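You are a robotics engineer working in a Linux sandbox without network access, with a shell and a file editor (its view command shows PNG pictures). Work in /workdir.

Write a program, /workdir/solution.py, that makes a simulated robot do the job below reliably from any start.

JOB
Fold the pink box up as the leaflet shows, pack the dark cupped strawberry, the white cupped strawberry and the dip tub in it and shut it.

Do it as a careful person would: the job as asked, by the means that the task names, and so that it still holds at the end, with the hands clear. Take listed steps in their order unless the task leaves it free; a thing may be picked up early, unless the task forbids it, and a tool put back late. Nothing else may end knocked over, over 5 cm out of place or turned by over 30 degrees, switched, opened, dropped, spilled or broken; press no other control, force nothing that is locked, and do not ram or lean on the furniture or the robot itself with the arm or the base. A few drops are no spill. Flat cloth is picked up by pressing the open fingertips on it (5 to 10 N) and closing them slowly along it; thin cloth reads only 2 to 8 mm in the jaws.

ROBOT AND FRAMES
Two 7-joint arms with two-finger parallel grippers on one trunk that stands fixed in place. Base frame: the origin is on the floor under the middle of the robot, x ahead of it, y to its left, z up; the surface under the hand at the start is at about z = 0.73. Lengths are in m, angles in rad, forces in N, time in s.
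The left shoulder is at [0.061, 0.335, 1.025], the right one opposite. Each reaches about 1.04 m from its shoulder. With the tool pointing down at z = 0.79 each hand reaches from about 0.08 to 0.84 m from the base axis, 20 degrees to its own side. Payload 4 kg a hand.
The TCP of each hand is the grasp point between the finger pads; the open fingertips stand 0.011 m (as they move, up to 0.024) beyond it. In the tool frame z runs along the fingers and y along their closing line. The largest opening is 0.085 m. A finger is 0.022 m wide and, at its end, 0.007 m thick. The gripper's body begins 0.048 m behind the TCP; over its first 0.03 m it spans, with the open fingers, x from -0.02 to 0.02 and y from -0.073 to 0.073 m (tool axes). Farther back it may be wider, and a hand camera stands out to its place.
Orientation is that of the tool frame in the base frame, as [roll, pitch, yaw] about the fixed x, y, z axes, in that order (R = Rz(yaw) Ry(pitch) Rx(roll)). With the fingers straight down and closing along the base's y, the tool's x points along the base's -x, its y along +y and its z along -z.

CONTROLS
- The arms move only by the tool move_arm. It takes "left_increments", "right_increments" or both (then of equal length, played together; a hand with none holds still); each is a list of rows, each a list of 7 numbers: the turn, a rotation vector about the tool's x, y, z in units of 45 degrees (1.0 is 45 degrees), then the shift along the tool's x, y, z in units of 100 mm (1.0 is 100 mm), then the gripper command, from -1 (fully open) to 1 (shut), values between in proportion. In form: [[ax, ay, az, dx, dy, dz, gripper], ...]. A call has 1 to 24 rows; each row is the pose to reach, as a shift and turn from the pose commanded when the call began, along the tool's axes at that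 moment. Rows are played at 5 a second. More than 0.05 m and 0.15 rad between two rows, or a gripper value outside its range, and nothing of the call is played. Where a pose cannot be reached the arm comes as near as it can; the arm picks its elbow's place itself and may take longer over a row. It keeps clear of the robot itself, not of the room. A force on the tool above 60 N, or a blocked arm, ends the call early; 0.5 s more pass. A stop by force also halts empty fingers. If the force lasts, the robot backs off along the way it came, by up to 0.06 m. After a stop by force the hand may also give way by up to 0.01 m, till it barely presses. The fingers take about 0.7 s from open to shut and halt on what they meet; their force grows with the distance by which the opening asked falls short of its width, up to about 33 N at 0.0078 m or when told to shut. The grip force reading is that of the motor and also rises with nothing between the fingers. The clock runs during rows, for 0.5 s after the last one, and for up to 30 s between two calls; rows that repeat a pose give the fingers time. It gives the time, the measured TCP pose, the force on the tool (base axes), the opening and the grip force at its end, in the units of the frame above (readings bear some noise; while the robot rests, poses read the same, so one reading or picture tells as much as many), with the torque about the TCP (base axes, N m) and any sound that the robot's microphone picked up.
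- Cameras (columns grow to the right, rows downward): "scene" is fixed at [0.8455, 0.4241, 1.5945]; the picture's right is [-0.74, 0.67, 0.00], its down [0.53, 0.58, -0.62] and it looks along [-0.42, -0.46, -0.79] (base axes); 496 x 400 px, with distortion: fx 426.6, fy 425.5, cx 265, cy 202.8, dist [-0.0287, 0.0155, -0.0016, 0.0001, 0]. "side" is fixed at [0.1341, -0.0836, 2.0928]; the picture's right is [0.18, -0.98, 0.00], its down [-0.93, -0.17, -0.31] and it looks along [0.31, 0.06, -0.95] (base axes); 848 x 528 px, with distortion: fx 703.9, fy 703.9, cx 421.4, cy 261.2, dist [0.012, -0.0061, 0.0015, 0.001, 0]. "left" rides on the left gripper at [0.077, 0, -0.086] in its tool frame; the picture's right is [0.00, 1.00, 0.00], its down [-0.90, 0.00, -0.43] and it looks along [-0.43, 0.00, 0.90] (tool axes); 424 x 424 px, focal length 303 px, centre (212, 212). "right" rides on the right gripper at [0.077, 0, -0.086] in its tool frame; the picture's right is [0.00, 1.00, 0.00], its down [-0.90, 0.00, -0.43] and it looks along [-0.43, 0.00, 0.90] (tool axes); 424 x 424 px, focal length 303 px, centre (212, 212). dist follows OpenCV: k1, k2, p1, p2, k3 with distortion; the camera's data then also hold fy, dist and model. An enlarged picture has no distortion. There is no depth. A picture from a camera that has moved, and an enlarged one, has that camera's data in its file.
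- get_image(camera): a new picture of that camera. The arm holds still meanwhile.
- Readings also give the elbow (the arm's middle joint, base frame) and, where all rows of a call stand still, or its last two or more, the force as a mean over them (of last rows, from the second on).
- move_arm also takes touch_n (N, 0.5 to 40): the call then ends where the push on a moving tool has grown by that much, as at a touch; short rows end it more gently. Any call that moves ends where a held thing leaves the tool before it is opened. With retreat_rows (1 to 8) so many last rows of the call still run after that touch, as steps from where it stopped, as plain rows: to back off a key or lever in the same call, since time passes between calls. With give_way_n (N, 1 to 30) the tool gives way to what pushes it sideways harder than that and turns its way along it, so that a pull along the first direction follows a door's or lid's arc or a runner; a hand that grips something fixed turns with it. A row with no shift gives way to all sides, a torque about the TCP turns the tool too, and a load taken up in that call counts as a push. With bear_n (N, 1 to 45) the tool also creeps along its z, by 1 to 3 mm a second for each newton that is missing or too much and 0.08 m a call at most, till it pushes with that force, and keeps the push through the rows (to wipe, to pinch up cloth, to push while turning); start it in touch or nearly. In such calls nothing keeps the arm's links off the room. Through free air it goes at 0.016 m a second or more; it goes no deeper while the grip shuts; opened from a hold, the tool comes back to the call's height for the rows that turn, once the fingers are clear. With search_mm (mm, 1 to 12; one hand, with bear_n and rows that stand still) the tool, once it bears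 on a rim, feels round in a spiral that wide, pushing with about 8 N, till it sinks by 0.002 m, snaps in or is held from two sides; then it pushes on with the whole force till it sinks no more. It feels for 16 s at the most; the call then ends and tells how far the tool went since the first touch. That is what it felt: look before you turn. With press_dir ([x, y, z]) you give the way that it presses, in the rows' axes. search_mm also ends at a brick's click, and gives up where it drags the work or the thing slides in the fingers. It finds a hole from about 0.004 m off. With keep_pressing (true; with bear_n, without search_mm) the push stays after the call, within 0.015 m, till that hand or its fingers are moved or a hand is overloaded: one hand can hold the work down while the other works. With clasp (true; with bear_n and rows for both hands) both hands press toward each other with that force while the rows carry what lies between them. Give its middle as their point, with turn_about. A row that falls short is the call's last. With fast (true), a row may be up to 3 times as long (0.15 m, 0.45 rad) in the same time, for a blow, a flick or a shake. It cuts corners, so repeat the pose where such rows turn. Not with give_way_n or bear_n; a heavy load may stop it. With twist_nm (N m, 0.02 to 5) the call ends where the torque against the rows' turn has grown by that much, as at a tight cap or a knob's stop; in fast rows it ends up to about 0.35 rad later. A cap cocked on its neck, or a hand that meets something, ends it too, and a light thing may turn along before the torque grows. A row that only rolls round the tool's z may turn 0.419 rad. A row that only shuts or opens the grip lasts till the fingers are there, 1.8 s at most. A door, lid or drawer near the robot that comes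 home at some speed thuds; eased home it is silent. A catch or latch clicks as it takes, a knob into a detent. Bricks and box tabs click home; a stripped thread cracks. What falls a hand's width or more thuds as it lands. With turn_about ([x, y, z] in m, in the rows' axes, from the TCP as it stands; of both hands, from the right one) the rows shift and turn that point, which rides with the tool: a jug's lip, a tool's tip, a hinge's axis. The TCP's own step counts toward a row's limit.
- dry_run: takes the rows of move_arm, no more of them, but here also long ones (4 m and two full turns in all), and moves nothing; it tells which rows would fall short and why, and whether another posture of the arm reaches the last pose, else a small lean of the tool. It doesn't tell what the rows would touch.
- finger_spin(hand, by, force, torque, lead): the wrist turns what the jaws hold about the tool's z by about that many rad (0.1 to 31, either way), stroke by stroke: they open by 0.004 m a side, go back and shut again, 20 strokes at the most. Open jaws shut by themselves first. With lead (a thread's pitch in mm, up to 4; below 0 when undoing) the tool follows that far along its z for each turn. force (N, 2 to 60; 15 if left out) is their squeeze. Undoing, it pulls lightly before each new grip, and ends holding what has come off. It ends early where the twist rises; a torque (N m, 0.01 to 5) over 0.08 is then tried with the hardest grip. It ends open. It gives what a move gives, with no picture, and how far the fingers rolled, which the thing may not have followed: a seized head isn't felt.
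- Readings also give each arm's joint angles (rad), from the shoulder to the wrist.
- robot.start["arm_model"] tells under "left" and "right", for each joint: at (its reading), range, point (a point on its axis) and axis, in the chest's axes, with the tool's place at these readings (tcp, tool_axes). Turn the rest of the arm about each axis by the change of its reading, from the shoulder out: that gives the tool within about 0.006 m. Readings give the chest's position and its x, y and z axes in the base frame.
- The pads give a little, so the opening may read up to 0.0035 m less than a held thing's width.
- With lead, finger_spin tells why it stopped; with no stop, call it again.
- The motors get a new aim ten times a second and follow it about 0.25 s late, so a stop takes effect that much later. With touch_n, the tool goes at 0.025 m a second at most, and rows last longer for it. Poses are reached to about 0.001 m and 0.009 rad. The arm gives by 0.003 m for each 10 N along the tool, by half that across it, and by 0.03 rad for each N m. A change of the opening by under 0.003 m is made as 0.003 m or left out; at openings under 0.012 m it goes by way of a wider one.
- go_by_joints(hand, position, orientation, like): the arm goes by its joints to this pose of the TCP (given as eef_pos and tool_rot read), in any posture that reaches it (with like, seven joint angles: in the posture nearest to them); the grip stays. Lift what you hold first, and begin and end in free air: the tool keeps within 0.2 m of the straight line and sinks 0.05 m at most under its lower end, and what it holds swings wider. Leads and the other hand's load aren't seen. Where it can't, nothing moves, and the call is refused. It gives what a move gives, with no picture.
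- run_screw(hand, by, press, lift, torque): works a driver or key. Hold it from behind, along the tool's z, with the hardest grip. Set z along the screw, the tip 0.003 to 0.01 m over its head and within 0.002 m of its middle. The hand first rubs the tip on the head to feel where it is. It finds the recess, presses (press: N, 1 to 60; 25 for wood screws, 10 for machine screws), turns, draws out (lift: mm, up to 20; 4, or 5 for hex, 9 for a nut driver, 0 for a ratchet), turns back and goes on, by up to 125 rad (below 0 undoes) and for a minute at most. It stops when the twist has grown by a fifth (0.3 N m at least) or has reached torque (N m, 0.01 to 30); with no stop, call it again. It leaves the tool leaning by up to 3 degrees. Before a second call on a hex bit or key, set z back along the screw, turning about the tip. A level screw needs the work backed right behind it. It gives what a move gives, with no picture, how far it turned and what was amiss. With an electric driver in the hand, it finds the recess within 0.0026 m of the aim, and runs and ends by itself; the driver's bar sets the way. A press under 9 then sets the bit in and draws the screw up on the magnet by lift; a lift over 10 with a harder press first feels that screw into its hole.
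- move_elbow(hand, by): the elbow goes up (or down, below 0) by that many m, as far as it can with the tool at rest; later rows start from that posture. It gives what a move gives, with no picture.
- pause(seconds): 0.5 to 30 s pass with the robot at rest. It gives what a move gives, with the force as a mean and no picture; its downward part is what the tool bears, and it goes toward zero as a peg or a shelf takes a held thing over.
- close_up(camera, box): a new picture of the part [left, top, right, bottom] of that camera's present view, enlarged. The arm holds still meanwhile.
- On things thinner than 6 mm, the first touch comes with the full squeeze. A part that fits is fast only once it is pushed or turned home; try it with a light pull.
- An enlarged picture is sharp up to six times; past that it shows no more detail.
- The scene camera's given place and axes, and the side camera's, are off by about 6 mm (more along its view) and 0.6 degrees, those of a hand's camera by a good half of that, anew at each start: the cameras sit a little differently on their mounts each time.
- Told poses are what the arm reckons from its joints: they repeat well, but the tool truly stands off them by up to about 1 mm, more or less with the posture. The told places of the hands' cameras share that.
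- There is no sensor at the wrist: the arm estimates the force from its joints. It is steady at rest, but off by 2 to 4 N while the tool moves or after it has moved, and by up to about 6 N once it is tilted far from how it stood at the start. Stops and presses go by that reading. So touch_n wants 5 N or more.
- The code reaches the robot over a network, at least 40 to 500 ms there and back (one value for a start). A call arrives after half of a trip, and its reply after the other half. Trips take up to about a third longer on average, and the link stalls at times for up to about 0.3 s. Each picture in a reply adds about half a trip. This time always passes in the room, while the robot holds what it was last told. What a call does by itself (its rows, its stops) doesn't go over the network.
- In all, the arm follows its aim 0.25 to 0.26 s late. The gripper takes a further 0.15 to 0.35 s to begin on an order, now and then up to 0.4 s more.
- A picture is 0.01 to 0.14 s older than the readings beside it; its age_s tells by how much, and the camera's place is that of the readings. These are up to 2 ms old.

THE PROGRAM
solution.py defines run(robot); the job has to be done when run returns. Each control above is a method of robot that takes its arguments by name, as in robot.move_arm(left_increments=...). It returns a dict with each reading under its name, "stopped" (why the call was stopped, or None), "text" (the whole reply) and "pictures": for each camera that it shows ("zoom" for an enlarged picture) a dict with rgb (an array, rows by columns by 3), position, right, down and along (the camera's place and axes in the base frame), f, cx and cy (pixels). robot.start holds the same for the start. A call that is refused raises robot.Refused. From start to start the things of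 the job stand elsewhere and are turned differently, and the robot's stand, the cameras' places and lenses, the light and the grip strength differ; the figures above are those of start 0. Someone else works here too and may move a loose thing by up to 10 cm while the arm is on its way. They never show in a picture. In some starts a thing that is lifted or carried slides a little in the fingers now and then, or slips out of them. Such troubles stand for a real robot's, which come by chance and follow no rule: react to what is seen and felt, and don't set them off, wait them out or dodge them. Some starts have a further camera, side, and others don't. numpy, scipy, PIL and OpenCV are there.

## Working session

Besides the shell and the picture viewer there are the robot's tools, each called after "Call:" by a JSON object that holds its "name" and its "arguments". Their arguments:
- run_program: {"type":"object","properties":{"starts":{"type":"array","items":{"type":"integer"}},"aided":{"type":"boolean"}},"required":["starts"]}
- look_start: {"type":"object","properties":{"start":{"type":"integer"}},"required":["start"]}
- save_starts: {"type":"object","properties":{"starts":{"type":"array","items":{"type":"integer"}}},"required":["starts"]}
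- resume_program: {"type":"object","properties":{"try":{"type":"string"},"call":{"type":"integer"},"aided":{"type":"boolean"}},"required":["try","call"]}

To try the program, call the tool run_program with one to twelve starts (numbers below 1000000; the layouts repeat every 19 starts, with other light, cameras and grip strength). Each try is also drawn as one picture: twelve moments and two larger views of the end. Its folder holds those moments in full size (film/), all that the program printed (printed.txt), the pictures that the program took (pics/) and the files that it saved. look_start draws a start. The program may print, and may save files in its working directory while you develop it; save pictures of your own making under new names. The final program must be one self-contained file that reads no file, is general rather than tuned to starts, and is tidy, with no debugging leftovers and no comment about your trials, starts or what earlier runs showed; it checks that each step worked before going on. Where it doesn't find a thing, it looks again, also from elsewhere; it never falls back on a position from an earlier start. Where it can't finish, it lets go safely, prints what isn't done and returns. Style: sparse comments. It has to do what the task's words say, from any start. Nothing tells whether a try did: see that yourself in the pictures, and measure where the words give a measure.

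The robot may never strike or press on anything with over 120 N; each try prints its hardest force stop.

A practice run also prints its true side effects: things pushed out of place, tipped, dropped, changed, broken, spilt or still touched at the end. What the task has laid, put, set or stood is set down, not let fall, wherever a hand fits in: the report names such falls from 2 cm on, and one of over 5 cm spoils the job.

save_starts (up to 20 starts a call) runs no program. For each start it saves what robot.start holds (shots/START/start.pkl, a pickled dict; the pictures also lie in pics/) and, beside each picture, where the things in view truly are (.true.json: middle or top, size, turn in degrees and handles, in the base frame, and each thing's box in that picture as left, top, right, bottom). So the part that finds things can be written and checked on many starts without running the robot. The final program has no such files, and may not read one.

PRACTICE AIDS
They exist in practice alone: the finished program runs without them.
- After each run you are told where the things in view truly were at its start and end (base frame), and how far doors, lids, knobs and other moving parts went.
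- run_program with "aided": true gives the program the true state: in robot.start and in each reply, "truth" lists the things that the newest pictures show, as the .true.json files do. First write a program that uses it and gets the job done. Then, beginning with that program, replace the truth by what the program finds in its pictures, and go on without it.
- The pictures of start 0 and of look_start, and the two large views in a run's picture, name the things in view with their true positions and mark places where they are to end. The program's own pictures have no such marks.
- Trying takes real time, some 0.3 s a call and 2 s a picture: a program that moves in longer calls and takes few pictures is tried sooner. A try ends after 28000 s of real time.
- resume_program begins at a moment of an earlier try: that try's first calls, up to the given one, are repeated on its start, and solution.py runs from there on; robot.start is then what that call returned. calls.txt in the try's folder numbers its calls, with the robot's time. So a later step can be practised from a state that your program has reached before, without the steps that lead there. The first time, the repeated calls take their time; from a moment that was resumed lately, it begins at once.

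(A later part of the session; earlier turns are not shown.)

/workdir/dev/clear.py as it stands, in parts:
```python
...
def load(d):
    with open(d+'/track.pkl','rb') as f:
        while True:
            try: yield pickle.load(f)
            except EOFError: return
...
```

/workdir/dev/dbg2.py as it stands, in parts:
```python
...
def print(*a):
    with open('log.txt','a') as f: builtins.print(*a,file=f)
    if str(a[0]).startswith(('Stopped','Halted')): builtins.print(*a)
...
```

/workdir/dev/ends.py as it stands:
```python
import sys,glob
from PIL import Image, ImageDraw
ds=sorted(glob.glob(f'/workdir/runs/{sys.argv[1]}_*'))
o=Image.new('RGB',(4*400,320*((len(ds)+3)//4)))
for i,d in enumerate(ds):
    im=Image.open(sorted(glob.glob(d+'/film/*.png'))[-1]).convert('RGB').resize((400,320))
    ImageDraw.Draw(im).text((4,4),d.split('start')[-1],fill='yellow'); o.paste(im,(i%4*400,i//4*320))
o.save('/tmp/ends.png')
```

View /tmp/ends.png

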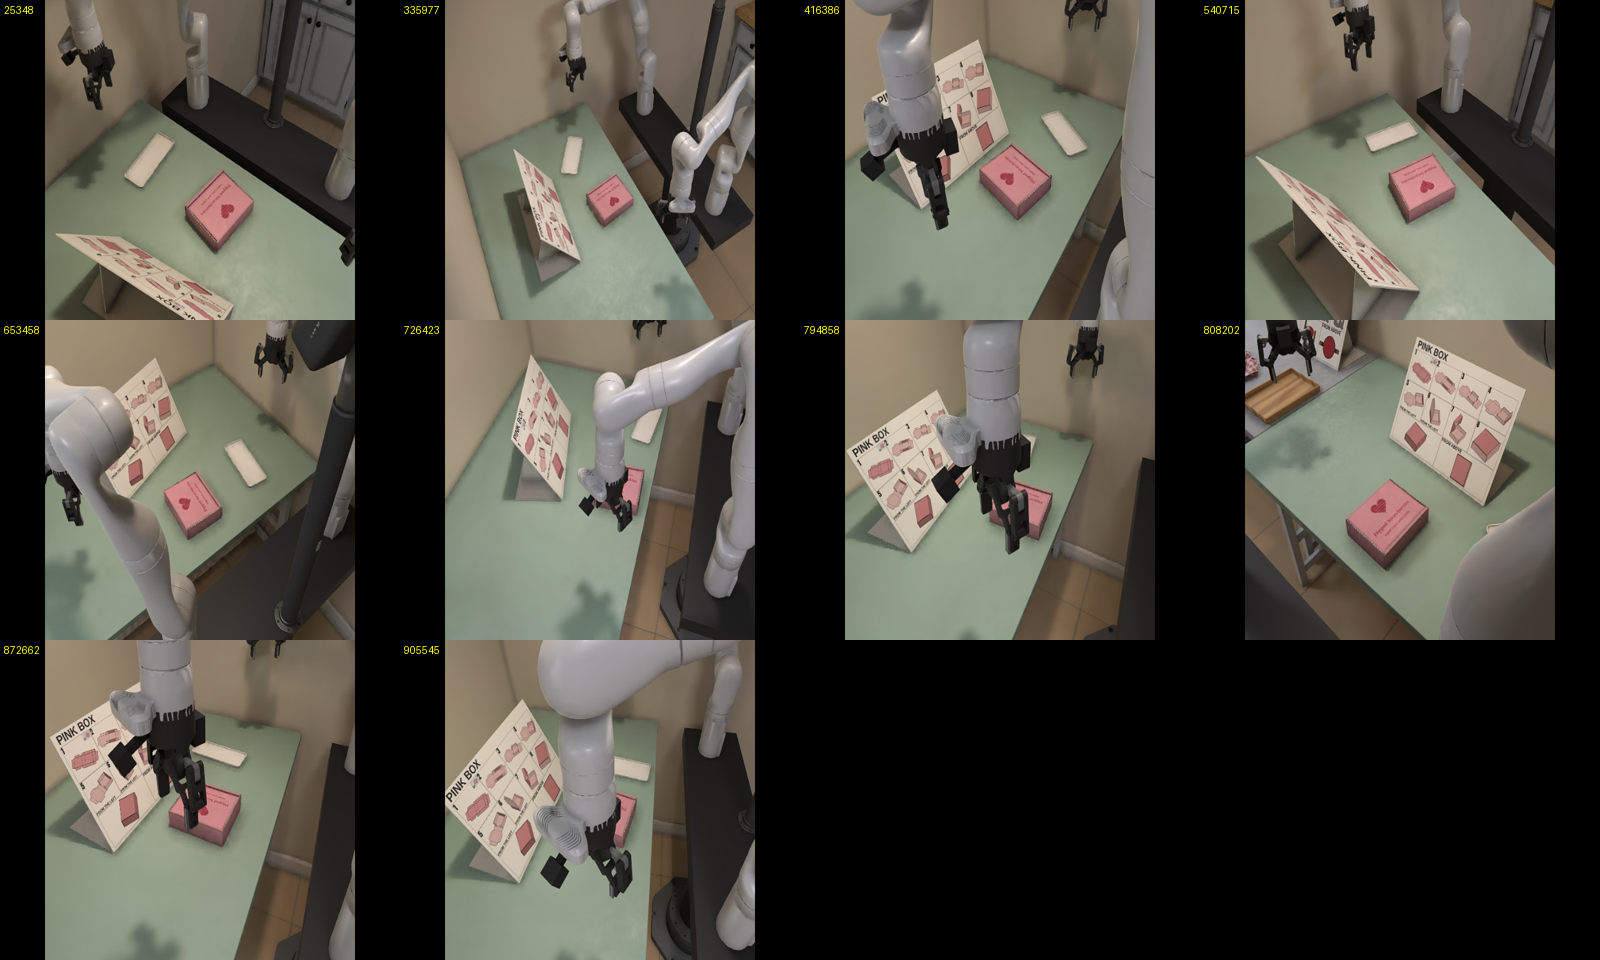

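Call:
{"name": "run_program", "arguments": {"starts": [719575,389763,437782,330684,958331,596264,173588,86901,72749]}}

```text
start 719575: the program ran to its end; ended at 680 s after 306 calls; force stops 0; side effects: none; picture: runs/103_start719575/film.png
truly, at the start (base frame, m): pink box middle [0.443, 0.076, 0.731], turned 23.0 degrees; dark cupped strawberry middle [0.548, -0.329, 0.752], turned -87.0 degrees; pink box inside top [0.442, 0.077, 0.733], turned 23.0 degrees; white cupped strawberry middle [0.544, -0.259, 0.752], turned -87.0 degrees; dip tub middle [0.539, -0.19, 0.749], turned -177.0 degrees; pink box right side middle [0.55, 0.121, 0.731], turned to -0.0 degrees (shut 90.0, open 0.0); pink box right back ear middle [0.51, 0.214, 0.731], turned to 0.0 degrees (shut 90.0, open 0.0); pink box back wall middle [0.403, 0.169, 0.731], turned to -0.0 degrees (shut 90.0, open 0.0); pink box right front ear middle [0.59, 0.027, 0.731], turned to -0.0 degrees (shut 90.0, open 0.0); order tray middle [0.543, -0.26, 0.735], turned -177.0 degrees; pink box front wall middle [0.482, -0.018, 0.731], turned to -0.0 degrees (shut 90.0, open 0.0); box leaflet middle [0.78, 0.114, 0.863], turned -104.0 degrees; pink box right lid wing middle [0.462, 0.301, 0.731], turned to 0.0 degrees (shut 90.0, open 0.0); pink box wall top middle [0.493, -0.043, 0.731], turned to -0.0 degrees (shut 90.0, open 0.0); pink box lid middle [0.366, 0.257, 0.731], turned to -0.0 degrees (shut 90.0, open 0.0); pink box inner wall middle [0.504, -0.068, 0.731], turned to -0.0 degrees (shut 90.0, open 0.0)
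truly, at the end (base frame, m): pink box middle [0.476, 0.09, 0.731], turned 5.0 degrees; dark cupped strawberry middle [0.524, 0.107, 0.751], turned -89.0 degrees; pink box inside top [0.476, 0.092, 0.733], turned 5.0 degrees; white cupped strawberry middle [0.424, 0.098, 0.751], turned -89.0 degrees; dip tub middle [0.475, 0.077, 0.748], turned -134.0 degrees; order tray middle [0.543, -0.26, 0.735], turned -177.0 degrees; pink box back wall middle [0.469, 0.166, 0.756], turned to 90.5 degrees (shut 90.0, open 0.0); pink box left back ear middle [0.406, 0.157, 0.755], turned to 90.0 degrees (shut 90.0, open 0.0); pink box right back ear middle [0.533, 0.168, 0.756], turned to 90.5 degrees (shut 90.0, open 0.0); pink box lid middle [0.476, 0.094, 0.779], turned to 90.5 degrees (shut 90.0, open 0.0); pink box left lid wing middle [0.389, 0.084, 0.761], turned to 88.1 degrees (shut 90.0, open 0.0); pink box left side middle [0.386, 0.081, 0.756], turned to 91.2 degrees (shut 90.0, open 0.0); pink box right lid wing middle [0.563, 0.1, 0.761], turned to 88.0 degrees (shut 90.0, open 0.0); pink box right side middle [0.567, 0.098, 0.756], turned to 90.8 degrees (shut 90.0, open 0.0)
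truly, parts that move: pink box right side turns from 90 (shut) to 0 (open) degrees: -0 at the start, -0 to 160.2 on the way, 90.8 at the end; pink box right back ear turns from 90 (shut) to 0 (open) degrees: 0 at the start, -76.1 to 159.1 on the way, 90.5 at the end; pink box back wall turns from 90 (shut) to 0 (open) degrees: -0 at the start, -0 to 90.5 on the way, 90.5 at the end; pink box right front ear turns from 90 (shut) to 0 (open) degrees: -0 at the start, -76.1 to 156.9 on the way, 89.6 at the end; pink box front wall turns from 90 (shut) to 0 (open) degrees: -0 at the start, -0 to 90.5 on the way, 89.4 at the end; pink box right lid wing turns from 90 (shut) to 0 (open) degrees: 0 at the start, 0 to 102.2 on the way, 88 at the end; pink box wall top turns from 90 (shut) to 0 (open) degrees: -0 at the start, -0.9 to 98.2 on the way, 87.5 at the end; pink box lid turns from 90 (shut) to 0 (open) degrees: -0 at the start, -0.4 to 90.5 on the way, 90.5 at the end

start 389763: the program ran to its end; ended at 720 s after 289 calls; force stops 0; side effects: none; picture: runs/103_start389763/film.png
truly, at the start (base frame, m): pink box middle [0.509, 0.064, 0.731], turned -12.0 degrees; dark cupped strawberry middle [0.442, -0.238, 0.752], turned 108.0 degrees; pink box inside top [0.509, 0.066, 0.733], turned -12.0 degrees; white cupped strawberry middle [0.464, -0.304, 0.752], turned 108.0 degrees; dip tub middle [0.487, -0.371, 0.749], turned 18.0 degrees; pink box left side middle [0.395, 0.088, 0.731], turned to 0.0 degrees (shut 90.0, open 0.0); pink box left front ear middle [0.374, -0.012, 0.731], turned to -0.0 degrees (shut 90.0, open 0.0); order tray middle [0.465, -0.304, 0.735], turned 18.0 degrees; pink box front wall middle [0.488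, -0.035, 0.731], turned to -0.0 degrees (shut 90.0, open 0.0); pink box left back ear middle [0.417, 0.187, 0.731], turned to 0.0 degrees (shut 90.0, open 0.0); pink box wall top middle [0.482, -0.062, 0.731], turned to -0.0 degrees (shut 90.0, open 0.0); pink box inner wall middle [0.476, -0.089, 0.731], turned to -0.0 degrees (shut 90.0, open 0.0); pink box back wall middle [0.53, 0.163, 0.731], turned to -0.0 degrees (shut 90.0, open 0.0); pink box left lid wing middle [0.448, 0.282, 0.731], turned to 0.0 degrees (shut 90.0, open 0.0); pink box right side middle [0.622, 0.039, 0.731], turned to 0.0 degrees (shut 90.0, open 0.0); pink box right front ear middle [0.601, -0.061, 0.731], turned to -0.0 degrees (shut 90.0, open 0.0)
truly, at the end (base frame, m): pink box middle [0.505, 0.057, 0.731], turned -13.0 degrees; dark cupped strawberry middle [0.557, 0.061, 0.751], turned 75.0 degrees; pink box inside top [0.505, 0.059, 0.733], turned -13.0 degrees; white cupped strawberry middle [0.46, 0.083, 0.751], turned 76.0 degrees; dip tub middle [0.502, 0.043, 0.748], turned 66.0 degrees; order tray middle [0.465, -0.304, 0.735], turned 18.0 degrees; pink box left back ear middle [0.459, 0.143, 0.755], turned to 90.3 degrees (shut 90.0, open 0.0); pink box back wall middle [0.521, 0.132, 0.756], turned to 90.5 degrees (shut 90.0, open 0.0); pink box left lid wing middle [0.419, 0.079, 0.76], turned to 88.1 degrees (shut 90.0, open 0.0); pink box wall top middle [0.488, -0.014, 0.781], turned to 88.1 degrees (shut 90.0, open 0.0); pink box left side middle [0.416, 0.077, 0.756], turned to 91.2 degrees (shut 90.0, open 0.0); pink box right back ear middle [0.583, 0.114, 0.756], turned to 92.0 degrees (shut 90.0, open 0.0); pink box lid middle [0.506, 0.062, 0.779], turned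 to 91.0 degrees (shut 90.0, open 0.0); pink box right front ear middle [0.549, -0.028, 0.756], turned to 89.6 degrees (shut 90.0, open 0.0); pink box front wall middle [0.488, -0.018, 0.756], turned to 89.4 degrees (shut 90.0, open 0.0)
truly, parts that move: pink box left side turns from 90 (shut) to 0 (open) degrees: 0 at the start, 0 to 161 on the way, 91.2 at the end; pink box left front ear turns from 90 (shut) to 0 (open) degrees: -0 at the start, -78.6 to 159.8 on the way, 89.6 at the end; pink box front wall turns from 90 (shut) to 0 (open) degrees: -0 at the start, -0 to 90.5 on the way, 89.4 at the end; pink box left back ear turns from 90 (shut) to 0 (open) degrees: 0 at the start, -78.6 to 158.3 on the way, 90.3 at the end; pink box wall top turns from 90 (shut) to 0 (open) degrees: -0 at the start, -0 to 98.5 on the way, 88.1 at the end; pink box inner wall turns from 90 (shut) to 0 (open) degrees: -0 at the start, -0.9 to 109.1 on the way, 91 at the end; pink box back wall turns from 90 (shut) to 0 (open) degrees: -0 at the start, -0 to 90.5 on the way, 90.5 at the end; pink box left lid wing turns from 90 (shut) to 0 (open) degrees: 0 at the start, -0.2 to 111.2 on the way, 88.1 at the end

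start 437782: the program ran to its end; ended at 738 s after 338 calls; force stops 0; side effects: none; picture: runs/103_start437782/film.png
truly, at the start (base frame, m): pink box middle [0.559, 0.074, 0.731], turned 25.0 degrees; dark cupped strawberry middle [0.537, -0.188, 0.752], turned 90.0 degrees; pink box inside top [0.558, 0.076, 0.733], turned 25.0 degrees; white cupped strawberry middle [0.537, -0.258, 0.752], turned 90.0 degrees; dip tub middle [0.538, -0.328, 0.749], turned 0.0 degrees; order tray middle [0.538, -0.258, 0.735], turned 0.0 degrees; pink box left back ear middle [0.411, 0.116, 0.731], turned to 0.0 degrees (shut 90.0, open 0.0); pink box left side middle [0.454, 0.025, 0.731], turned to 0.0 degrees (shut 90.0, open 0.0); pink box back wall middle [0.516, 0.166, 0.731], turned to -0.0 degrees (shut 90.0, open 0.0); pink box left lid wing middle [0.378, 0.211, 0.731], turned to 0.0 degrees (shut 90.0, open 0.0); pink box lid middle [0.475, 0.253, 0.731], turned to -0.0 degrees (shut 90.0, open 0.0); pink box left front ear middle [0.497, -0.068, 0.731], turned to -0.0 degrees (shut 90.0, open 0.0); pink box front wall middle [0.602, -0.017, 0.731], turned to -0.0 degrees (shut 90.0, open 0.0); pink box right back ear middle [0.621, 0.215, 0.731], turned to 0.0 degrees (shut 90.0, open 0.0); pink box right side middle [0.664, 0.124, 0.731], turned to 0.0 degrees (shut 90.0, open 0.0); pink box wall top middle [0.614, -0.043, 0.731], turned to -0.0 degrees (shut 90.0, open 0.0)
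truly, at the end (base frame, m): pink box middle [0.562, 0.066, 0.731], turned 15.0 degrees; dark cupped strawberry middle [0.606, 0.094, 0.751], turned 103.0 degrees; pink box inside top [0.561, 0.068, 0.733], turned 15.0 degrees; white cupped strawberry middle [0.511, 0.069, 0.751], turned 105.0 degrees; dip tub middle [0.567, 0.054, 0.748], turned 70.0 degrees; order tray middle [0.538, -0.258, 0.735], turned 0.0 degrees; pink box back wall middle [0.542, 0.14, 0.756], turned to 90.5 degrees (shut 90.0, open 0.0); pink box left back ear middle [0.481, 0.12, 0.755], turned to 90.9 degrees (shut 90.0, open 0.0); pink box right back ear middle [0.604, 0.154, 0.755], turned to 90.0 degrees (shut 90.0, open 0.0); pink box left front ear middle [0.521, -0.021, 0.755], turned to 89.6 degrees (shut 90.0, open 0.0)
truly, parts that move: pink box left back ear turns from 90 (shut) to 0 (open) degrees: 0 at the start, -77.6 to 159.9 on the way, 90.9 at the end; pink box left side turns from 90 (shut) to 0 (open) degrees: 0 at the start, 0 to 160.6 on the way, 91.2 at the end; pink box back wall turns from 90 (shut) to 0 (open) degrees: -0 at the start, -0 to 90.5 on the way, 90.5 at the end; pink box left lid wing turns from 90 (shut) to 0 (open) degrees: 0 at the start, -0.1 to 112.4 on the way, 88.1 at the end; pink box lid turns from 90 (shut) to 0 (open) degrees: -0 at the start, -0.6 to 90.9 on the way, 90.9 at the end; pink box left front ear turns from 90 (shut) to 0 (open) degrees: -0 at the start, -77.7 to 159.5 on the way, 89.6 at the end; pink box front wall turns from 90 (shut) to 0 (open) degrees: -0 at the start, -0 to 90.5 on the way, 89.4 at the end; pink box right back ear turns from 90 (shut) to 0 (open) degrees: 0 at the start, -77.7 to 158.8 on the way, 90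 at the end

start 330684: the program ran to its end; ended at 764 s after 325 calls; force stops 0; side effects: none; picture: runs/103_start330684/film.png
truly, at the start (base frame, m): pink box middle [0.468, 0.02, 0.731], turned -1.0 degrees; dark cupped strawberry middle [0.559, -0.219, 0.752], turned 45.0 degrees; pink box inside top [0.468, 0.022, 0.733], turned -1.0 degrees; white cupped strawberry middle [0.51, -0.269, 0.752], turned 45.0 degrees; dip tub middle [0.461, -0.319, 0.749], turned -45.0 degrees; pink box right back ear middle [0.585, 0.12, 0.731], turned to 0.0 degrees (shut 90.0, open 0.0); pink box back wall middle [0.469, 0.122, 0.731], turned to -0.0 degrees (shut 90.0, open 0.0); pink box right side middle [0.584, 0.019, 0.731], turned to 0.0 degrees (shut 90.0, open 0.0); pink box right lid wing middle [0.575, 0.22, 0.731], turned to 0.0 degrees (shut 90.0, open 0.0); pink box lid middle [0.47, 0.218, 0.731], turned to 0.0 degrees (shut 90.0, open 0.0); pink box left back ear middle [0.353, 0.122, 0.731], turned to 0.0 degrees (shut 90.0, open 0.0); pink box right front ear middle [0.583, -0.083, 0.731], turned to -0.0 degrees (shut 90.0, open 0.0); pink box left side middle [0.352, 0.021, 0.731], turned to -0.0 degrees (shut 90.0, open 0.0); pink box front wall middle [0.467, -0.081, 0.731], turned to -0.0 degrees (shut 90.0, open 0.0); pink box left lid wing middle [0.364, 0.222, 0.731], turned to 0.0 degrees (shut 90.0, open 0.0); order tray middle [0.51, -0.269, 0.735], turned -45.0 degrees
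truly, at the end (base frame, m): pink box middle [0.515, 0.07, 0.731], turned -1.0 degrees; dark cupped strawberry middle [0.564, 0.082, 0.751], turned 87.0 degrees; pink box inside top [0.515, 0.072, 0.733], turned -1.0 degrees; white cupped strawberry middle [0.464, 0.085, 0.751], turned 84.0 degrees; dip tub middle [0.513, 0.058, 0.748], turned -35.0 degrees; order tray middle [0.51, -0.269, 0.735], turned -45.0 degrees; pink box left back ear middle [0.453, 0.144, 0.755], turned to 90.1 degrees (shut 90.0, open 0.0); pink box back wall middle [0.517, 0.146, 0.756], turned to 90.5 degrees (shut 90.0, open 0.0); pink box right back ear middle [0.581, 0.142, 0.756], turned to 90.9 degrees (shut 90.0, open 0.0); pink box lid middle [0.515, 0.075, 0.778], turned to 91.2 degrees (shut 90.0, open 0.0); pink box left lid wing middle [0.428, 0.074, 0.76], turned to 88.1 degrees (shut 90.0, open 0.0); pink box left side middle [0.424, 0.072, 0.756], turned to 91.3 degrees (shut 90.0, open 0.0); pink box wall top middle [0.514, -0.004, 0.781], turned to 88.0 degrees (shut 90.0, open 0.0)
truly, parts that move: pink box right back ear turns from 90 (shut) to 0 (open) degrees: 0 at the start, -77 to 159.1 on the way, 90.9 at the end; pink box back wall turns from 90 (shut) to 0 (open) degrees: -0 at the start, -0 to 90.5 on the way, 90.5 at the end; pink box right side turns from 90 (shut) to 0 (open) degrees: 0 at the start, 0 to 160.4 on the way, 90.1 at the end; pink box right lid wing turns from 90 (shut) to 0 (open) degrees: 0 at the start, 0 to 101.6 on the way, 87.9 at the end; pink box lid turns from 90 (shut) to 0 (open) degrees: 0 at the start, -0.3 to 91.2 on the way, 91.2 at the end; pink box left back ear turns from 90 (shut) to 0 (open) degrees: 0 at the start, -76.9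 to 157.5 on the way, 90.1 at the end; pink box right front ear turns from 90 (shut) to 0 (open) degrees: -0 at the start, -77 to 157.5 on the way, 89.6 at the end; pink box left side turns from 90 (shut) to 0 (open) degrees: -0 at the start, -0 to 160.6 on the way, 91.3 at the end
Halted: the finger has met the table's edge

start 958331: the program ran to its end; ended at 689 s after 313 calls; force stops 0; side effects: none; picture: runs/103_start958331/film.png
truly, at the start (base frame, m): pink box middle [0.466, 0.034, 0.731], turned 22.0 degrees; dark cupped strawberry middle [0.637, -0.237, 0.752], turned 1.0 degrees; pink box inside top [0.465, 0.036, 0.733], turned 22.0 degrees; white cupped strawberry middle [0.567, -0.238, 0.752], turned 1.0 degrees; dip tub middle [0.497, -0.24, 0.749], turned -89.0 degrees; order tray middle [0.567, -0.239, 0.735], turned -89.0 degrees; pink box back wall middle [0.429, 0.128, 0.731], turned to -0.0 degrees (shut 90.0, open 0.0); pink box right back ear middle [0.537, 0.17, 0.731], turned to 0.0 degrees (shut 90.0, open 0.0); pink box right side middle [0.574, 0.077, 0.731], turned to 0.0 degrees (shut 90.0, open 0.0); pink box left back ear middle [0.321, 0.085, 0.731], turned to 0.0 degrees (shut 90.0, open 0.0); pink box left side middle [0.358, -0.009, 0.731], turned to 0.0 degrees (shut 90.0, open 0.0); pink box inner wall middle [0.524, -0.112, 0.731], turned to -0.0 degrees (shut 90.0, open 0.0); pink box lid middle [0.394, 0.217, 0.731], turned to -0.0 degrees (shut 90.0, open 0.0); pink box front wall middle [0.503, -0.06, 0.731], turned to -0.0 degrees (shut 90.0, open 0.0); pink box wall top middle [0.514, -0.086, 0.731], turned to -0.0 degrees (shut 90.0, open 0.0); pink box right lid wing middle [0.491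, 0.259, 0.731], turned to 0.0 degrees (shut 90.0, open 0.0)
truly, at the end (base frame, m): pink box middle [0.49, 0.018, 0.731], turned 8.0 degrees; dark cupped strawberry middle [0.539, 0.04, 0.751], turned 101.0 degrees; pink box inside top [0.49, 0.02, 0.733], turned 8.0 degrees; white cupped strawberry middle [0.44, 0.027, 0.751], turned 96.0 degrees; dip tub middle [0.493, 0.008, 0.748], turned -39.0 degrees; order tray middle [0.567, -0.239, 0.735], turned -89.0 degrees; pink box wall top middle [0.5, -0.054, 0.781], turned to 90.3 degrees (shut 90.0, open 0.0); pink box left front ear middle [0.439, -0.063, 0.755], turned to 89.6 degrees (shut 90.0, open 0.0); pink box front wall middle [0.5, -0.058, 0.756], turned to 89.4 degrees (shut 90.0, open 0.0); pink box inner wall middle [0.499, -0.051, 0.756], turned to 88.9 degrees (shut 90.0, open 0.0); pink box lid flap middle [0.499, -0.048, 0.757], turned to 89.6 degrees (shut 90.0, open 0.0); pink box back wall middle [0.48, 0.094, 0.756], turned to 90.5 degrees (shut 90.0, open 0.0); pink box left back ear middle [0.417, 0.082, 0.755], turned to 90.3 degrees (shut 90.0, open 0.0); pink box right front ear middle [0.561, -0.046, 0.755], turned to 89.6 degrees (shut 90.0, open 0.0); pink box right back ear middle [0.543, 0.099, 0.755], turned to 90.0 degrees (shut 90.0, open 0.0)
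truly, parts that move: pink box back wall turns from 90 (shut) to 0 (open) degrees: -0 at the start, -0 to 90.5 on the way, 90.5 at the end; pink box right back ear turns from 90 (shut) to 0 (open) degrees: 0 at the start, -77.2 to 156.6 on the way, 90 at the end; pink box right side turns from 90 (shut) to 0 (open) degrees: 0 at the start, 0 to 160.5 on the way, 91.1 at the end; pink box left back ear turns from 90 (shut) to 0 (open) degrees: 0 at the start, -77.4 to 159.1 on the way, 90.3 at the end; pink box left side turns from 90 (shut) to 0 (open) degrees: 0 at the start, 0 to 160.5 on the way, 91.2 at the end; pink box inner wall turns from 90 (shut) to 0 (open) degrees: -0 at the start, -1.5 to 108.7 on the way, 88.9 at the end; pink box lid turns from 90 (shut) to 0 (open) degrees: -0 at the start, -0.4 to 90.7 on the way, 90.7 at the end; pink box front wall turns from 90 (shut) to 0 (open) degrees: -0 at the start, -0 to 90.5 on the way, 89.4 at the end

start 596264: the program ran to its end; ended at 706 s after 293 calls; force stops 0; side effects: none; picture: runs/103_start596264/film.png
truly, at the start (base frame, m): pink box middle [0.388, 0.104, 0.731], turned -5.0 degrees; dark cupped strawberry middle [0.398, -0.232, 0.752], turned 178.0 degrees; pink box inside top [0.388, 0.106, 0.733], turned -5.0 degrees; white cupped strawberry middle [0.468, -0.234, 0.752], turned 178.0 degrees; dip tub middle [0.538, -0.236, 0.749], turned 88.0 degrees; order tray middle [0.468, -0.234, 0.735], turned 88.0 degrees; pink box right side middle [0.504, 0.093, 0.731], turned to 0.0 degrees (shut 90.0, open 0.0); pink box right front ear middle [0.494, -0.009, 0.731], turned to -0.0 degrees (shut 90.0, open 0.0); pink box front wall middle [0.379, 0.003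, 0.731], turned to -0.0 degrees (shut 90.0, open 0.0); pink box wall top middle [0.376, -0.025, 0.731], turned to -0.0 degrees (shut 90.0, open 0.0); pink box right back ear middle [0.513, 0.194, 0.731], turned to 0.0 degrees (shut 90.0, open 0.0); pink box back wall middle [0.398, 0.205, 0.731], turned to -0.0 degrees (shut 90.0, open 0.0); pink box inner wall middle [0.374, -0.052, 0.731], turned to 0.0 degrees (shut 90.0, open 0.0); pink box left side middle [0.273, 0.115, 0.731], turned to 0.0 degrees (shut 90.0, open 0.0); pink box left front ear middle [0.263, 0.013, 0.731], turned to -0.0 degrees (shut 90.0, open 0.0); box leaflet middle [0.741, 0.174, 0.863], turned -95.0 degrees
truly, at the end (base frame, m): pink box middle [0.416, 0.07, 0.731], turned -8.0 degrees; dark cupped strawberry middle [0.468, 0.079, 0.751], turned -100.0 degrees; pink box inside top [0.416, 0.072, 0.733], turned -8.0 degrees; white cupped strawberry middle [0.369, 0.092, 0.751], turned -101.0 degrees; dip tub middle [0.415, 0.06, 0.748], turned 123.0 degrees; order tray middle [0.468, -0.234, 0.735], turned 88.0 degrees; pink box back wall middle [0.426, 0.146, 0.756], turned to 90.5 degrees (shut 90.0, open 0.0); pink box left back ear middle [0.362, 0.15, 0.755], turned to 92.0 degrees (shut 90.0, open 0.0); pink box right back ear middle [0.488, 0.134, 0.756], turned to 91.4 degrees (shut 90.0, open 0.0); pink box lid middle [0.416, 0.075, 0.779], turned to 90.8 degrees (shut 90.0, open 0.0); pink box left lid wing middle [0.329, 0.084, 0.76], turned to 88.1 degrees (shut 90.0, open 0.0); pink box left side middle [0.325, 0.082, 0.756], turned to 91.1 degrees (shut 90.0, open 0.0)
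truly, parts that move: pink box right side turns from 90 (shut) to 0 (open) degrees: 0 at the start, 0 to 160.5 on the way, 90.7 at the end; pink box right front ear turns from 90 (shut) to 0 (open) degrees: -0 at the start, -77.2 to 158.8 on the way, 89.6 at the end; pink box front wall turns from 90 (shut) to 0 (open) degrees: -0 at the start, -0 to 90.6 on the way, 89.4 at the end; pink box wall top turns from 90 (shut) to 0 (open) degrees: -0 at the start, -0 to 93.9 on the way, 93.6 at the end; pink box right back ear turns from 90 (shut) to 0 (open) degrees: 0 at the start, -77.2 to 159.8 on the way, 91.4 at the end; pink box back wall turns from 90 (shut) to 0 (open) degrees: -0 at the start, -0 to 90.6 on the way, 90.5 at the end; pink box inner wall turns from 90 (shut) to 0 (open) degrees: 0 at the start, -1.6 to 108.1 on the way, 85.6 at the end; pink box left side turns from 90 (shut) to 0 (open) degrees: 0 at the start, 0 to 160.4 on the way, 91.1 at the end

start 173588: the program ran to its end; ended at 700 s after 324 calls; force stops 0; side effects: none; picture: runs/103_start173588/film.png
truly, at the start (base frame, m): pink box middle [0.474, -0.022, 0.731], turned -13.0 degrees; dark cupped strawberry middle [0.505, -0.277, 0.752], turned 15.0 degrees; pink box inside top [0.474, -0.02, 0.733], turned -13.0 degrees; white cupped strawberry middle [0.438, -0.295, 0.752], turned 15.0 degrees; dip tub middle [0.37, -0.314, 0.749], turned -75.0 degrees; pink box left side middle [0.361, 0.004, 0.731], turned to 0.0 degrees (shut 90.0, open 0.0); pink box left front ear middle [0.338, -0.096, 0.731], turned to -0.0 degrees (shut 90.0, open 0.0); pink box front wall middle [0.452, -0.121, 0.731], turned to -0.0 degrees (shut 90.0, open 0.0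); order tray middle [0.438, -0.295, 0.735], turned -75.0 degrees; pink box left back ear middle [0.383, 0.102, 0.731], turned to 0.0 degrees (shut 90.0, open 0.0); pink box wall top middle [0.445, -0.148, 0.731], turned to -0.0 degrees (shut 90.0, open 0.0); pink box back wall middle [0.496, 0.077, 0.731], turned to -0.0 degrees (shut 90.0, open 0.0); pink box inner wall middle [0.439, -0.175, 0.731], turned to 0.0 degrees (shut 90.0, open 0.0); pink box right side middle [0.587, -0.048, 0.731], turned to 0.0 degrees (shut 90.0, open 0.0); pink box left lid wing middle [0.415, 0.197, 0.731], turned to 0.0 degrees (shut 90.0, open 0.0); pink box right front ear middle [0.564, -0.148, 0.731], turned to -0.0 degrees (shut 90.0, open 0.0)
truly, at the end (base frame, m): pink box middle [0.456, -0.017, 0.731], turned -12.0 degrees; dark cupped strawberry middle [0.507, -0.013, 0.751], turned 78.0 degrees; pink box inside top [0.456, -0.016, 0.733], turned -12.0 degrees; white cupped strawberry middle [0.409, 0.007, 0.751], turned 75.0 degrees; dip tub middle [0.453, -0.028, 0.748], turned -36.0 degrees; order tray middle [0.438, -0.295, 0.735], turned -75.0 degrees; pink box wall top middle [0.441, -0.089, 0.78], turned to 93.6 degrees (shut 90.0, open 0.0); pink box right front ear middle [0.502, -0.102, 0.756], turned to 89.6 degrees (shut 90.0, open 0.0); pink box front wall middle [0.44, -0.093, 0.756], turned to 89.4 degrees (shut 90.0, open 0.0); pink box inner wall middle [0.442, -0.086, 0.756], turned to 85.6 degrees (shut 90.0, open 0.0); pink box lid flap middle [0.442, -0.083, 0.756], turned to 89.3 degrees (shut 90.0, open 0.0); pink box left front ear middle [0.38, -0.077, 0.755], turned to 89.6 degrees (shut 90.0, open 0.0); pink box lid middle [0.456, -0.013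, 0.779], turned to 91.1 degrees (shut 90.0, open 0.0); pink box right lid wing middle [0.542, -0.033, 0.76], turned to 87.9 degrees (shut 90.0, open 0.0); pink box right side middle [0.545, -0.036, 0.756], turned to 90.0 degrees (shut 90.0, open 0.0); pink box left back ear middle [0.408, 0.067, 0.755], turned to 90.1 degrees (shut 90.0, open 0.0)
truly, parts that move: pink box left side turns from 90 (shut) to 0 (open) degrees: 0 at the start, 0 to 160.7 on the way, 91.1 at the end; pink box left front ear turns from 90 (shut) to 0 (open) degrees: -0 at the start, -78 to 160.8 on the way, 89.6 at the end; pink box front wall turns from 90 (shut) to 0 (open) degrees: -0 at the start, -0 to 90.5 on the way, 89.4 at the end; pink box left back ear turns from 90 (shut) to 0 (open) degrees: 0 at the start, -78 to 156.2 on the way, 90.1 at the end; pink box wall top turns from 90 (shut) to 0 (open) degrees: -0 at the start, -0 to 98.4 on the way, 93.6 at the end; pink box back wall turns from 90 (shut) to 0 (open) degrees: -0 at the start, -0 to 90.5 on the way, 90.5 at the end; pink box inner wall turns from 90 (shut) to 0 (open) degrees: 0 at the start, -1.6 to 108.4 on the way, 85.6 at the end; pink box right side turns from 90 (shut) to 0 (open) degrees: 0 at the start, 0 to 160.2 on the way, 90 at the end

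start 86901: the program ran to its end; ended at 659 s after 295 calls; force stops 0; side effects: none; picture: runs/103_start86901/film.png
truly, at the start (base frame, m): pink box middle [0.418, -0.07, 0.731], turned -3.0 degrees; dark cupped strawberry middle [0.506, -0.324, 0.752], turned -170.0 degrees; pink box inside top [0.418, -0.068, 0.733], turned -3.0 degrees; white cupped strawberry middle [0.575, -0.311, 0.752], turned -170.0 degrees; dip tub middle [0.643, -0.298, 0.749], turned 100.0 degrees; pink box right back ear middle [0.539, 0.025, 0.731], turned to 0.0 degrees (shut 90.0, open 0.0); pink box right side middle [0.534, -0.076, 0.731], turned to 0.0 degrees (shut 90.0, open 0.0); pink box right lid wing middle [0.534, 0.125, 0.731], turned to 0.0 degrees (shut 90.0, open 0.0); pink box back wall middle [0.424, 0.031, 0.731], turned to -0.0 degrees (shut 90.0, open 0.0); box leaflet middle [0.798, 0.013, 0.863], turned -94.0 degrees; pink box lid middle [0.428, 0.127, 0.731], turned to 0.0 degrees (shut 90.0, open 0.0); pink box right front ear middle [0.529, -0.178, 0.731], turned to -0.0 degrees (shut 90.0, open 0.0); order tray middle [0.575, -0.311, 0.735], turned 100.0 degrees; pink box lid flap middle [0.433, 0.219, 0.731], turned to 0.0 degrees (shut 90.0, open 0.0); pink box inner wall middle [0.411, -0.226, 0.731], turned to 0.0 degrees (shut 90.0, open 0.0); pink box front wall middle [0.413, -0.171, 0.731], turned to -0.0 degrees (shut 90.0, open 0.0)
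truly, at the end (base frame, m): pink box middle [0.435, -0.067, 0.731], turned -3.0 degrees; dark cupped strawberry middle [0.485, -0.055, 0.751], turned -96.0 degrees; pink box inside top [0.435, -0.065, 0.733], turned -3.0 degrees; white cupped strawberry middle [0.385, -0.049, 0.751], turned -98.0 degrees; dip tub middle [0.436, -0.078, 0.748], turned 148.0 degrees; order tray middle [0.575, -0.311, 0.735], turned 100.0 degrees; pink box wall top middle [0.431, -0.14, 0.78], turned to 92.5 degrees (shut 90.0, open 0.0); pink box right front ear middle [0.493, -0.144, 0.756], turned to 89.6 degrees (shut 90.0, open 0.0); pink box front wall middle [0.431, -0.144, 0.756], turned to 89.4 degrees (shut 90.0, open 0.0); pink box inner wall middle [0.431, -0.136, 0.756], turned to 86.7 degrees (shut 90.0, open 0.0); pink box lid flap middle [0.431, -0.133, 0.758], turned to 89.7 degrees (shut 90.0, open 0.0); pink box left front ear middle [0.369, -0.137, 0.755], turned to 89.6 degrees (shut 90.0, open 0.0); pink box lid middle [0.435, -0.062, 0.779], turned to 90.6 degrees (shut 90.0, open 0.0); pink box right lid wing middle [0.523, -0.07, 0.76], turned to 87.8 degrees (shut 90.0, open 0.0); pink box right side middle [0.526, -0.072, 0.756], turned to 89.5 degrees (shut 90.0, open 0.0); pink box left lid wing middle [0.348, -0.06, 0.76], turned to 88.1 degrees (shut 90.0, open 0.0)
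truly, parts that move: pink box right back ear turns from 90 (shut) to 0 (open) degrees: 0 at the start, -76.1 to 157.7 on the way, 89.9 at the end; pink box right side turns from 90 (shut) to 0 (open) degrees: 0 at the start, 0 to 160.2 on the way, 89.5 at the end; pink box right lid wing turns from 90 (shut) to 0 (open) degrees: 0 at the start, 0 to 98.6 on the way, 87.8 at the end; pink box back wall turns from 90 (shut) to 0 (open) degrees: -0 at the start, -0 to 90.5 on the way, 90.5 at the end; pink box lid turns from 90 (shut) to 0 (open) degrees: 0 at the start, -0.4 to 90.6 on the way, 90.6 at the end; pink box right front ear turns from 90 (shut) to 0 (open) degrees: -0 at the start, -76.2 to 158.5 on the way, 89.6 at the end; pink box lid flap turns from 90 (shut) to 0 (open) degrees: 0 at the start, -0.5 to 142.6 on the way, 89.7 at the end; pink box inner wall turns from 90 (shut) to 0 (open) degrees: 0 at the start, -1.4 to 109.2 on the way, 86.7 at the end

start 72749: the program ran to its end; ended at 739 s after 315 calls; force stops 0; side effects: none; picture: runs/103_start72749/film.png
truly, at the start (base frame, m): pink box middle [0.393, 0.123, 0.731], turned 22.0 degrees; dark cupped strawberry middle [0.404, -0.175, 0.752], turned 176.0 degrees; pink box inside top [0.392, 0.125, 0.733], turned 22.0 degrees; white cupped strawberry middle [0.474, -0.18, 0.752], turned 176.0 degrees; dip tub middle [0.543, -0.184, 0.749], turned 86.0 degrees; order tray middle [0.474, -0.179, 0.735], turned 86.0 degrees; pink box right front ear middle [0.539, 0.071, 0.731], turned to -0.0 degrees (shut 90.0, open 0.0); pink box right side middle [0.501, 0.166, 0.731], turned to -0.0 degrees (shut 90.0, open 0.0); box leaflet middle [0.763, 0.146,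 0.863], turned -86.0 degrees; pink box front wall middle [0.43, 0.029, 0.731], turned to -0.0 degrees (shut 90.0, open 0.0); pink box wall top middle [0.441, 0.003, 0.731], turned to -0.0 degrees (shut 90.0, open 0.0); pink box inner wall middle [0.451, -0.022, 0.731], turned to -0.0 degrees (shut 90.0, open 0.0); pink box right back ear middle [0.463, 0.26, 0.731], turned to 0.0 degrees (shut 90.0, open 0.0); pink box back wall middle [0.355, 0.217, 0.731], turned to -0.0 degrees (shut 90.0, open 0.0); pink box left front ear middle [0.323, -0.015, 0.731], turned to -0.0 degrees (shut 90.0, open 0.0); pink box left side middle [0.285, 0.08, 0.731], turned to -0.0 degrees (shut 90.0, open 0.0)
truly, at the end (base frame, m): pink box middle [0.471, 0.114, 0.731], turned 6.0 degrees; dark cupped strawberry middle [0.517, 0.132, 0.751], turned -86.0 degrees; pink box inside top [0.471, 0.116, 0.733], turned 6.0 degrees; white cupped strawberry middle [0.417, 0.122, 0.751], turned -86.0 degrees; dip tub middle [0.471, 0.097, 0.748], turned 129.0 degrees; order tray middle [0.474, -0.179, 0.735], turned 86.0 degrees; pink box back wall middle [0.464, 0.19, 0.756], turned to 90.5 degrees (shut 90.0, open 0.0); pink box left back ear middle [0.401, 0.18, 0.755], turned to 90.9 degrees (shut 90.0, open 0.0); pink box lid middle [0.471, 0.119, 0.778], turned to 91.4 degrees (shut 90.0, open 0.0); pink box left lid wing middle [0.384, 0.107, 0.759], turned to 88.0 degrees (shut 90.0, open 0.0); pink box left side middle [0.381, 0.105, 0.756], turned to 91.1 degrees (shut 90.0, open 0.0); pink box right lid wing middle [0.558, 0.125, 0.759], turned to 88.0 degrees (shut 90.0, open 0.0); pink box right side middle [0.562, 0.123, 0.756], turned to 91.0 degrees (shut 90.0, open 0.0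)
truly, parts that move: pink box right front ear turns from 90 (shut) to 0 (open) degrees: -0 at the start, -75.8 to 156.4 on the way, 89.6 at the end; pink box right side turns from 90 (shut) to 0 (open) degrees: -0 at the start, -0 to 160 on the way, 91 at the end; pink box front wall turns from 90 (shut) to 0 (open) degrees: -0 at the start, -0 to 90.6 on the way, 89.4 at the end; pink box wall top turns from 90 (shut) to 0 (open) degrees: -0 at the start, -0 to 98.3 on the way, 87.1 at the end; pink box inner wall turns from 90 (shut) to 0 (open) degrees: -0 at the start, -1.5 to 109 on the way, 92.1 at the end; pink box right back ear turns from 90 (shut) to 0 (open) degrees: 0 at the start, -75.8 to 159.6 on the way, 91 at the end; pink box back wall turns from 90 (shut) to 0 (open) degrees: -0 at the start, -0 to 90.5 on the way, 90.5 at the end; pink box left front ear turns from 90 (shut) to 0 (open) degrees: -0 at the start, -76.3 to 160.4 on the way, 89.6 at the end
```

```bash
cd /workdir; for d in runs/103_* runs/102_*; do echo $d pause=$(grep -c pause $d/calls.txt) img=$(grep -c get_image $d/calls.txt) joints=$(grep -c go_by $d/calls.txt) $(cat $d/printed.txt); done; python3 dev/ends.py 103; cmp solution.py dev/final.py && cmp solution.py runs/103_start72749/solution.py && echo same; grep -n "open(\|truth\|pickle\|import" solution.py; python3 -m pyflakes solution.py 2>&1 | head
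```

```text
runs/103_start173588 pause=10 img=64 joints=1
runs/103_start330684 pause=10 img=56 joints=1 Halted: the finger has met the table's edge
runs/103_start389763 pause=10 img=48 joints=1
runs/103_start437782 pause=11 img=58 joints=1
runs/103_start596264 pause=10 img=49 joints=1
runs/103_start719575 pause=10 img=51 joints=1
runs/103_start72749 pause=10 img=52 joints=1
runs/103_start86901 pause=10 img=49 joints=1
runs/103_start958331 pause=10 img=52 joints=1
runs/102_start25348 pause=10 img=53 joints=2
runs/102_start335977 pause=10 img=49 joints=1
runs/102_start416386 pause=10 img=48 joints=1
runs/102_start540715 pause=11 img=50 joints=1
runs/102_start653458 pause=10 img=55 joints=1
runs/102_start726423 pause=10 img=50 joints=1
runs/102_start794858 pause=10 img=58 joints=1
runs/102_start808202 pause=10 img=50 joints=1
runs/102_start872662 pause=11 img=49 joints=1
runs/102_start905545 pause=10 img=49 joints=1
same
7:import re
8:from contextlib import suppress
10:import cv2
11:import numpy as np
12:from scipy.optimize import least_squares
13:from scipy.spatial.transform import Rotation
python3.13: No module named pyflakes
```

View /tmp/ends.png

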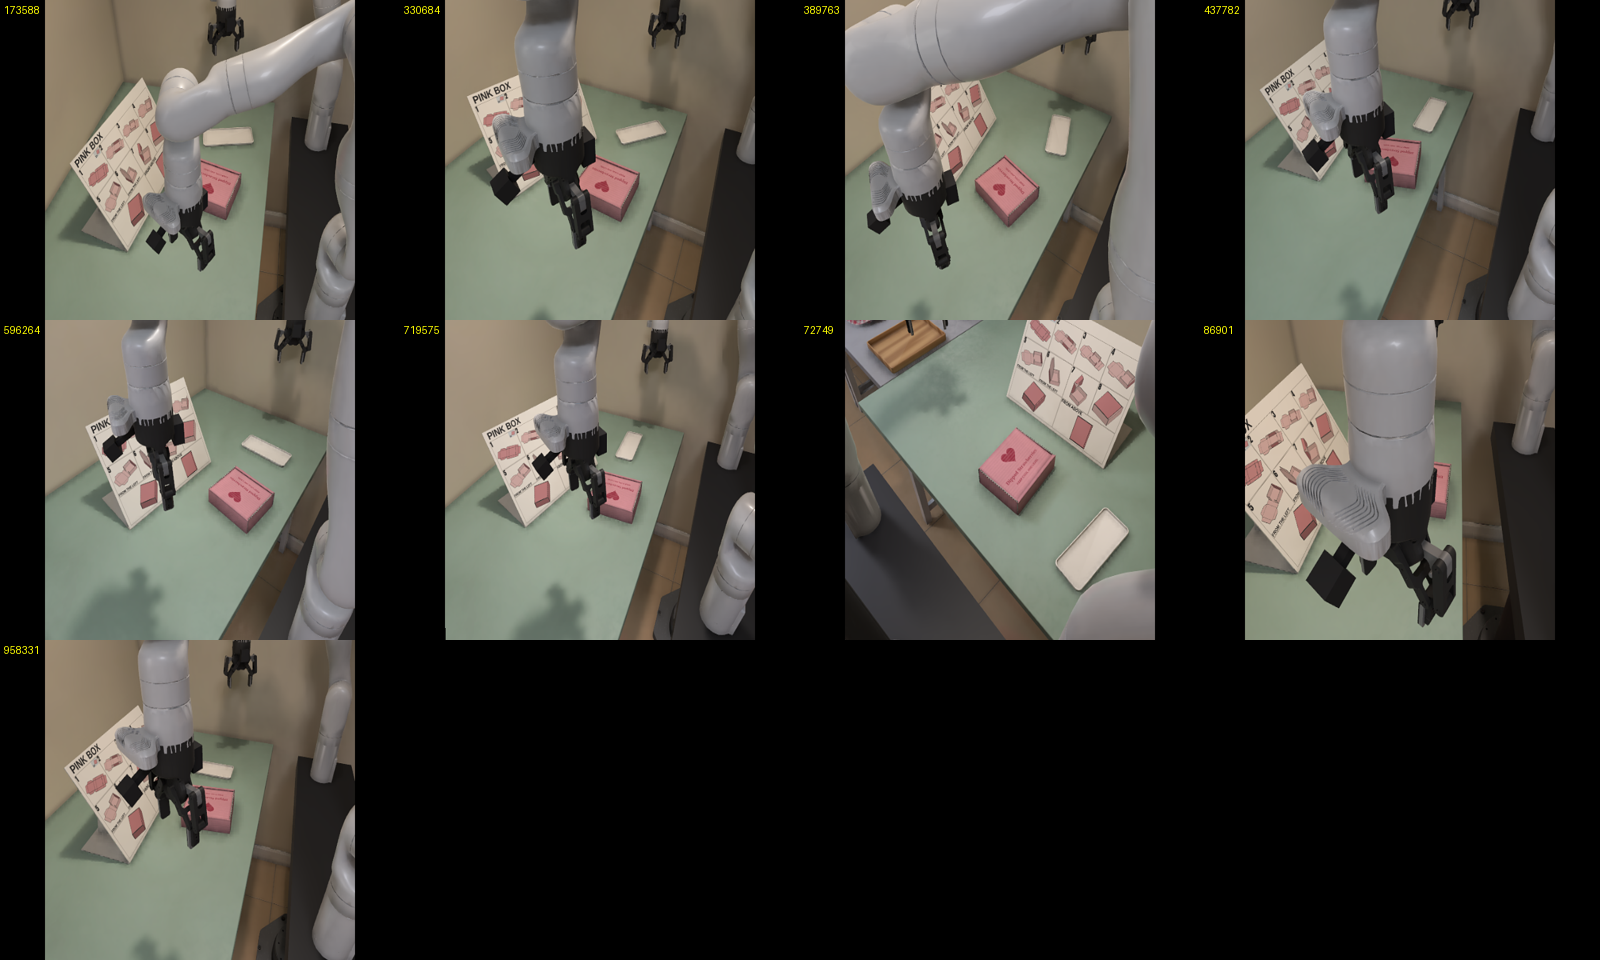

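```bash
cd /workdir && python3 - <<'E'
import glob,json,os
for s in ('173588','437782'):
    out=[]
    for f in sorted(glob.glob(f'runs/103_start{s}/pics/*.json')):
        j=json.load(open(f)); n=os.path.basename(f)[:-5]
        p=j.get('position') or j.get('camera',{}).get('position')
        out.append(f"{n[:5]}({p[0]*100:.0f},{p[1]*100:.0f},{p[2]*100:.0f})")
    print(s,' '.join(out))
E
```

```text
173588 000_l(30,-2,110) 000_r(30,-45,108) 000_s(27,87,166) 000_s(50,-17,175) 004_l(44,-17,99) 007_l(51,13,103) 012_l(54,28,97) 016_r(53,13,99) 019_r(49,-5,103) 022_r(43,-20,97) 029_l(48,19,104) 032_l(50,19,104) 040_l(50,19,104) 056_l(50,19,104) 060_l(50,19,104) 069_l(50,19,104) 084_l(50,19,104) 088_l(50,19,104) 096_l(50,19,104) 105_l(50,19,104) 113_l(50,19,104) 117_r(42,-20,104) 125_r(42,-20,104) 133_r(42,-20,104) 142_r(42,-20,104) 146_r(42,-20,104) 151_r(42,-20,104) 165_r(42,-20,104) 181_r(42,-19,104) 184_l(51,26,104) 192_l(51,26,104) 211_l(53,36,112) 220_l(53,36,112) 230_l(53,36,112) 250_l(54,36,112) 254_r(44,-12,104) 256_r(50,-41,114) 258_r(55,-47,114) 260_r(64,-30,112) 262_r(56,-29,112) 264_r(37,-40,112) 266_r(45,-42,112) 268_r(64,-36,110) 271_r(57,-39,110) 273_r(52,-33,92) 280_l(54,36,112) 286_r(43,-12,104) 289_r(50,-41,114) 291_r(64,-30,112) 293_r(56,-27,112) 295_r(37,-40,112) 297_r(44,-45,112) 299_r(64,-36,110) 301_r(49,-18,113) 303_r(49,-15,112) 306_r(43,-12,104) 308_r(50,-41,114) 310_r(43,-44,114) 312_r(45,-34,92) 319_l(54,36,112) 326_r(43,-12,104) 328_r(50,-41,114) 330_r(42,-43,114) 332_r(40,-35,92) 339_l(54,36,112) 345_r(43,-12,104) 357_r(42,-17,104) 370_l(51,22,100)
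437782 000_l(37,10,112) 000_r(42,-38,107) 000_s(20,70,138) 000_s(38,-3,180) 004_l(63,-7,99) 007_l(49,21,103) 011_l(43,35,97) 015_r(51,23,99) 017_r(59,6,103) 020_r(64,-9,97) 027_l(52,28,104) 035_l(51,28,104) 038_l(49,27,106) 045_l(51,28,104) 048_l(50,27,106) 055_l(51,28,104) 058_l(50,27,106) 065_l(51,27,104) 068_l(50,27,106) 070_l(50,27,104) 079_l(50,27,104) 094_l(50,27,104) 097_l(51,27,104) 106_l(51,27,104) 120_l(51,27,104) 123_l(50,27,104) 131_l(50,27,104) 140_l(50,27,104) 148_l(50,27,104) 152_r(62,-11,104) 159_r(62,-11,104) 168_r(62,-10,104) 176_r(62,-10,104) 180_r(62,-10,104) 185_r(61,-11,104) 199_r(61,-11,104) 213_r(61,-11,104) 228_r(61,-11,104) 231_l(48,34,104) 239_l(48,34,104) 258_l(45,43,112) 267_l(46,43,112) 277_l(45,43,112) 296_l(46,43,112) 299_r(59,-3,104) 302_r(50,-41,114) 304_r(55,-34,114) 306_r(59,-18,92) 313_l(46,43,112) 319_r(59,-3,104) 322_r(50,-41,114) 324_r(58,-38,114) 326_r(59,-25,92) 333_l(46,43,112) 339_r(59,-3,104) 342_r(50,-41,114) 344_r(54,-47,114) 346_r(57,-37,92) 353_l(46,43,112) 359_r(59,-3,104) 372_r(61,-9,104) 385_l(50,30,100)
```

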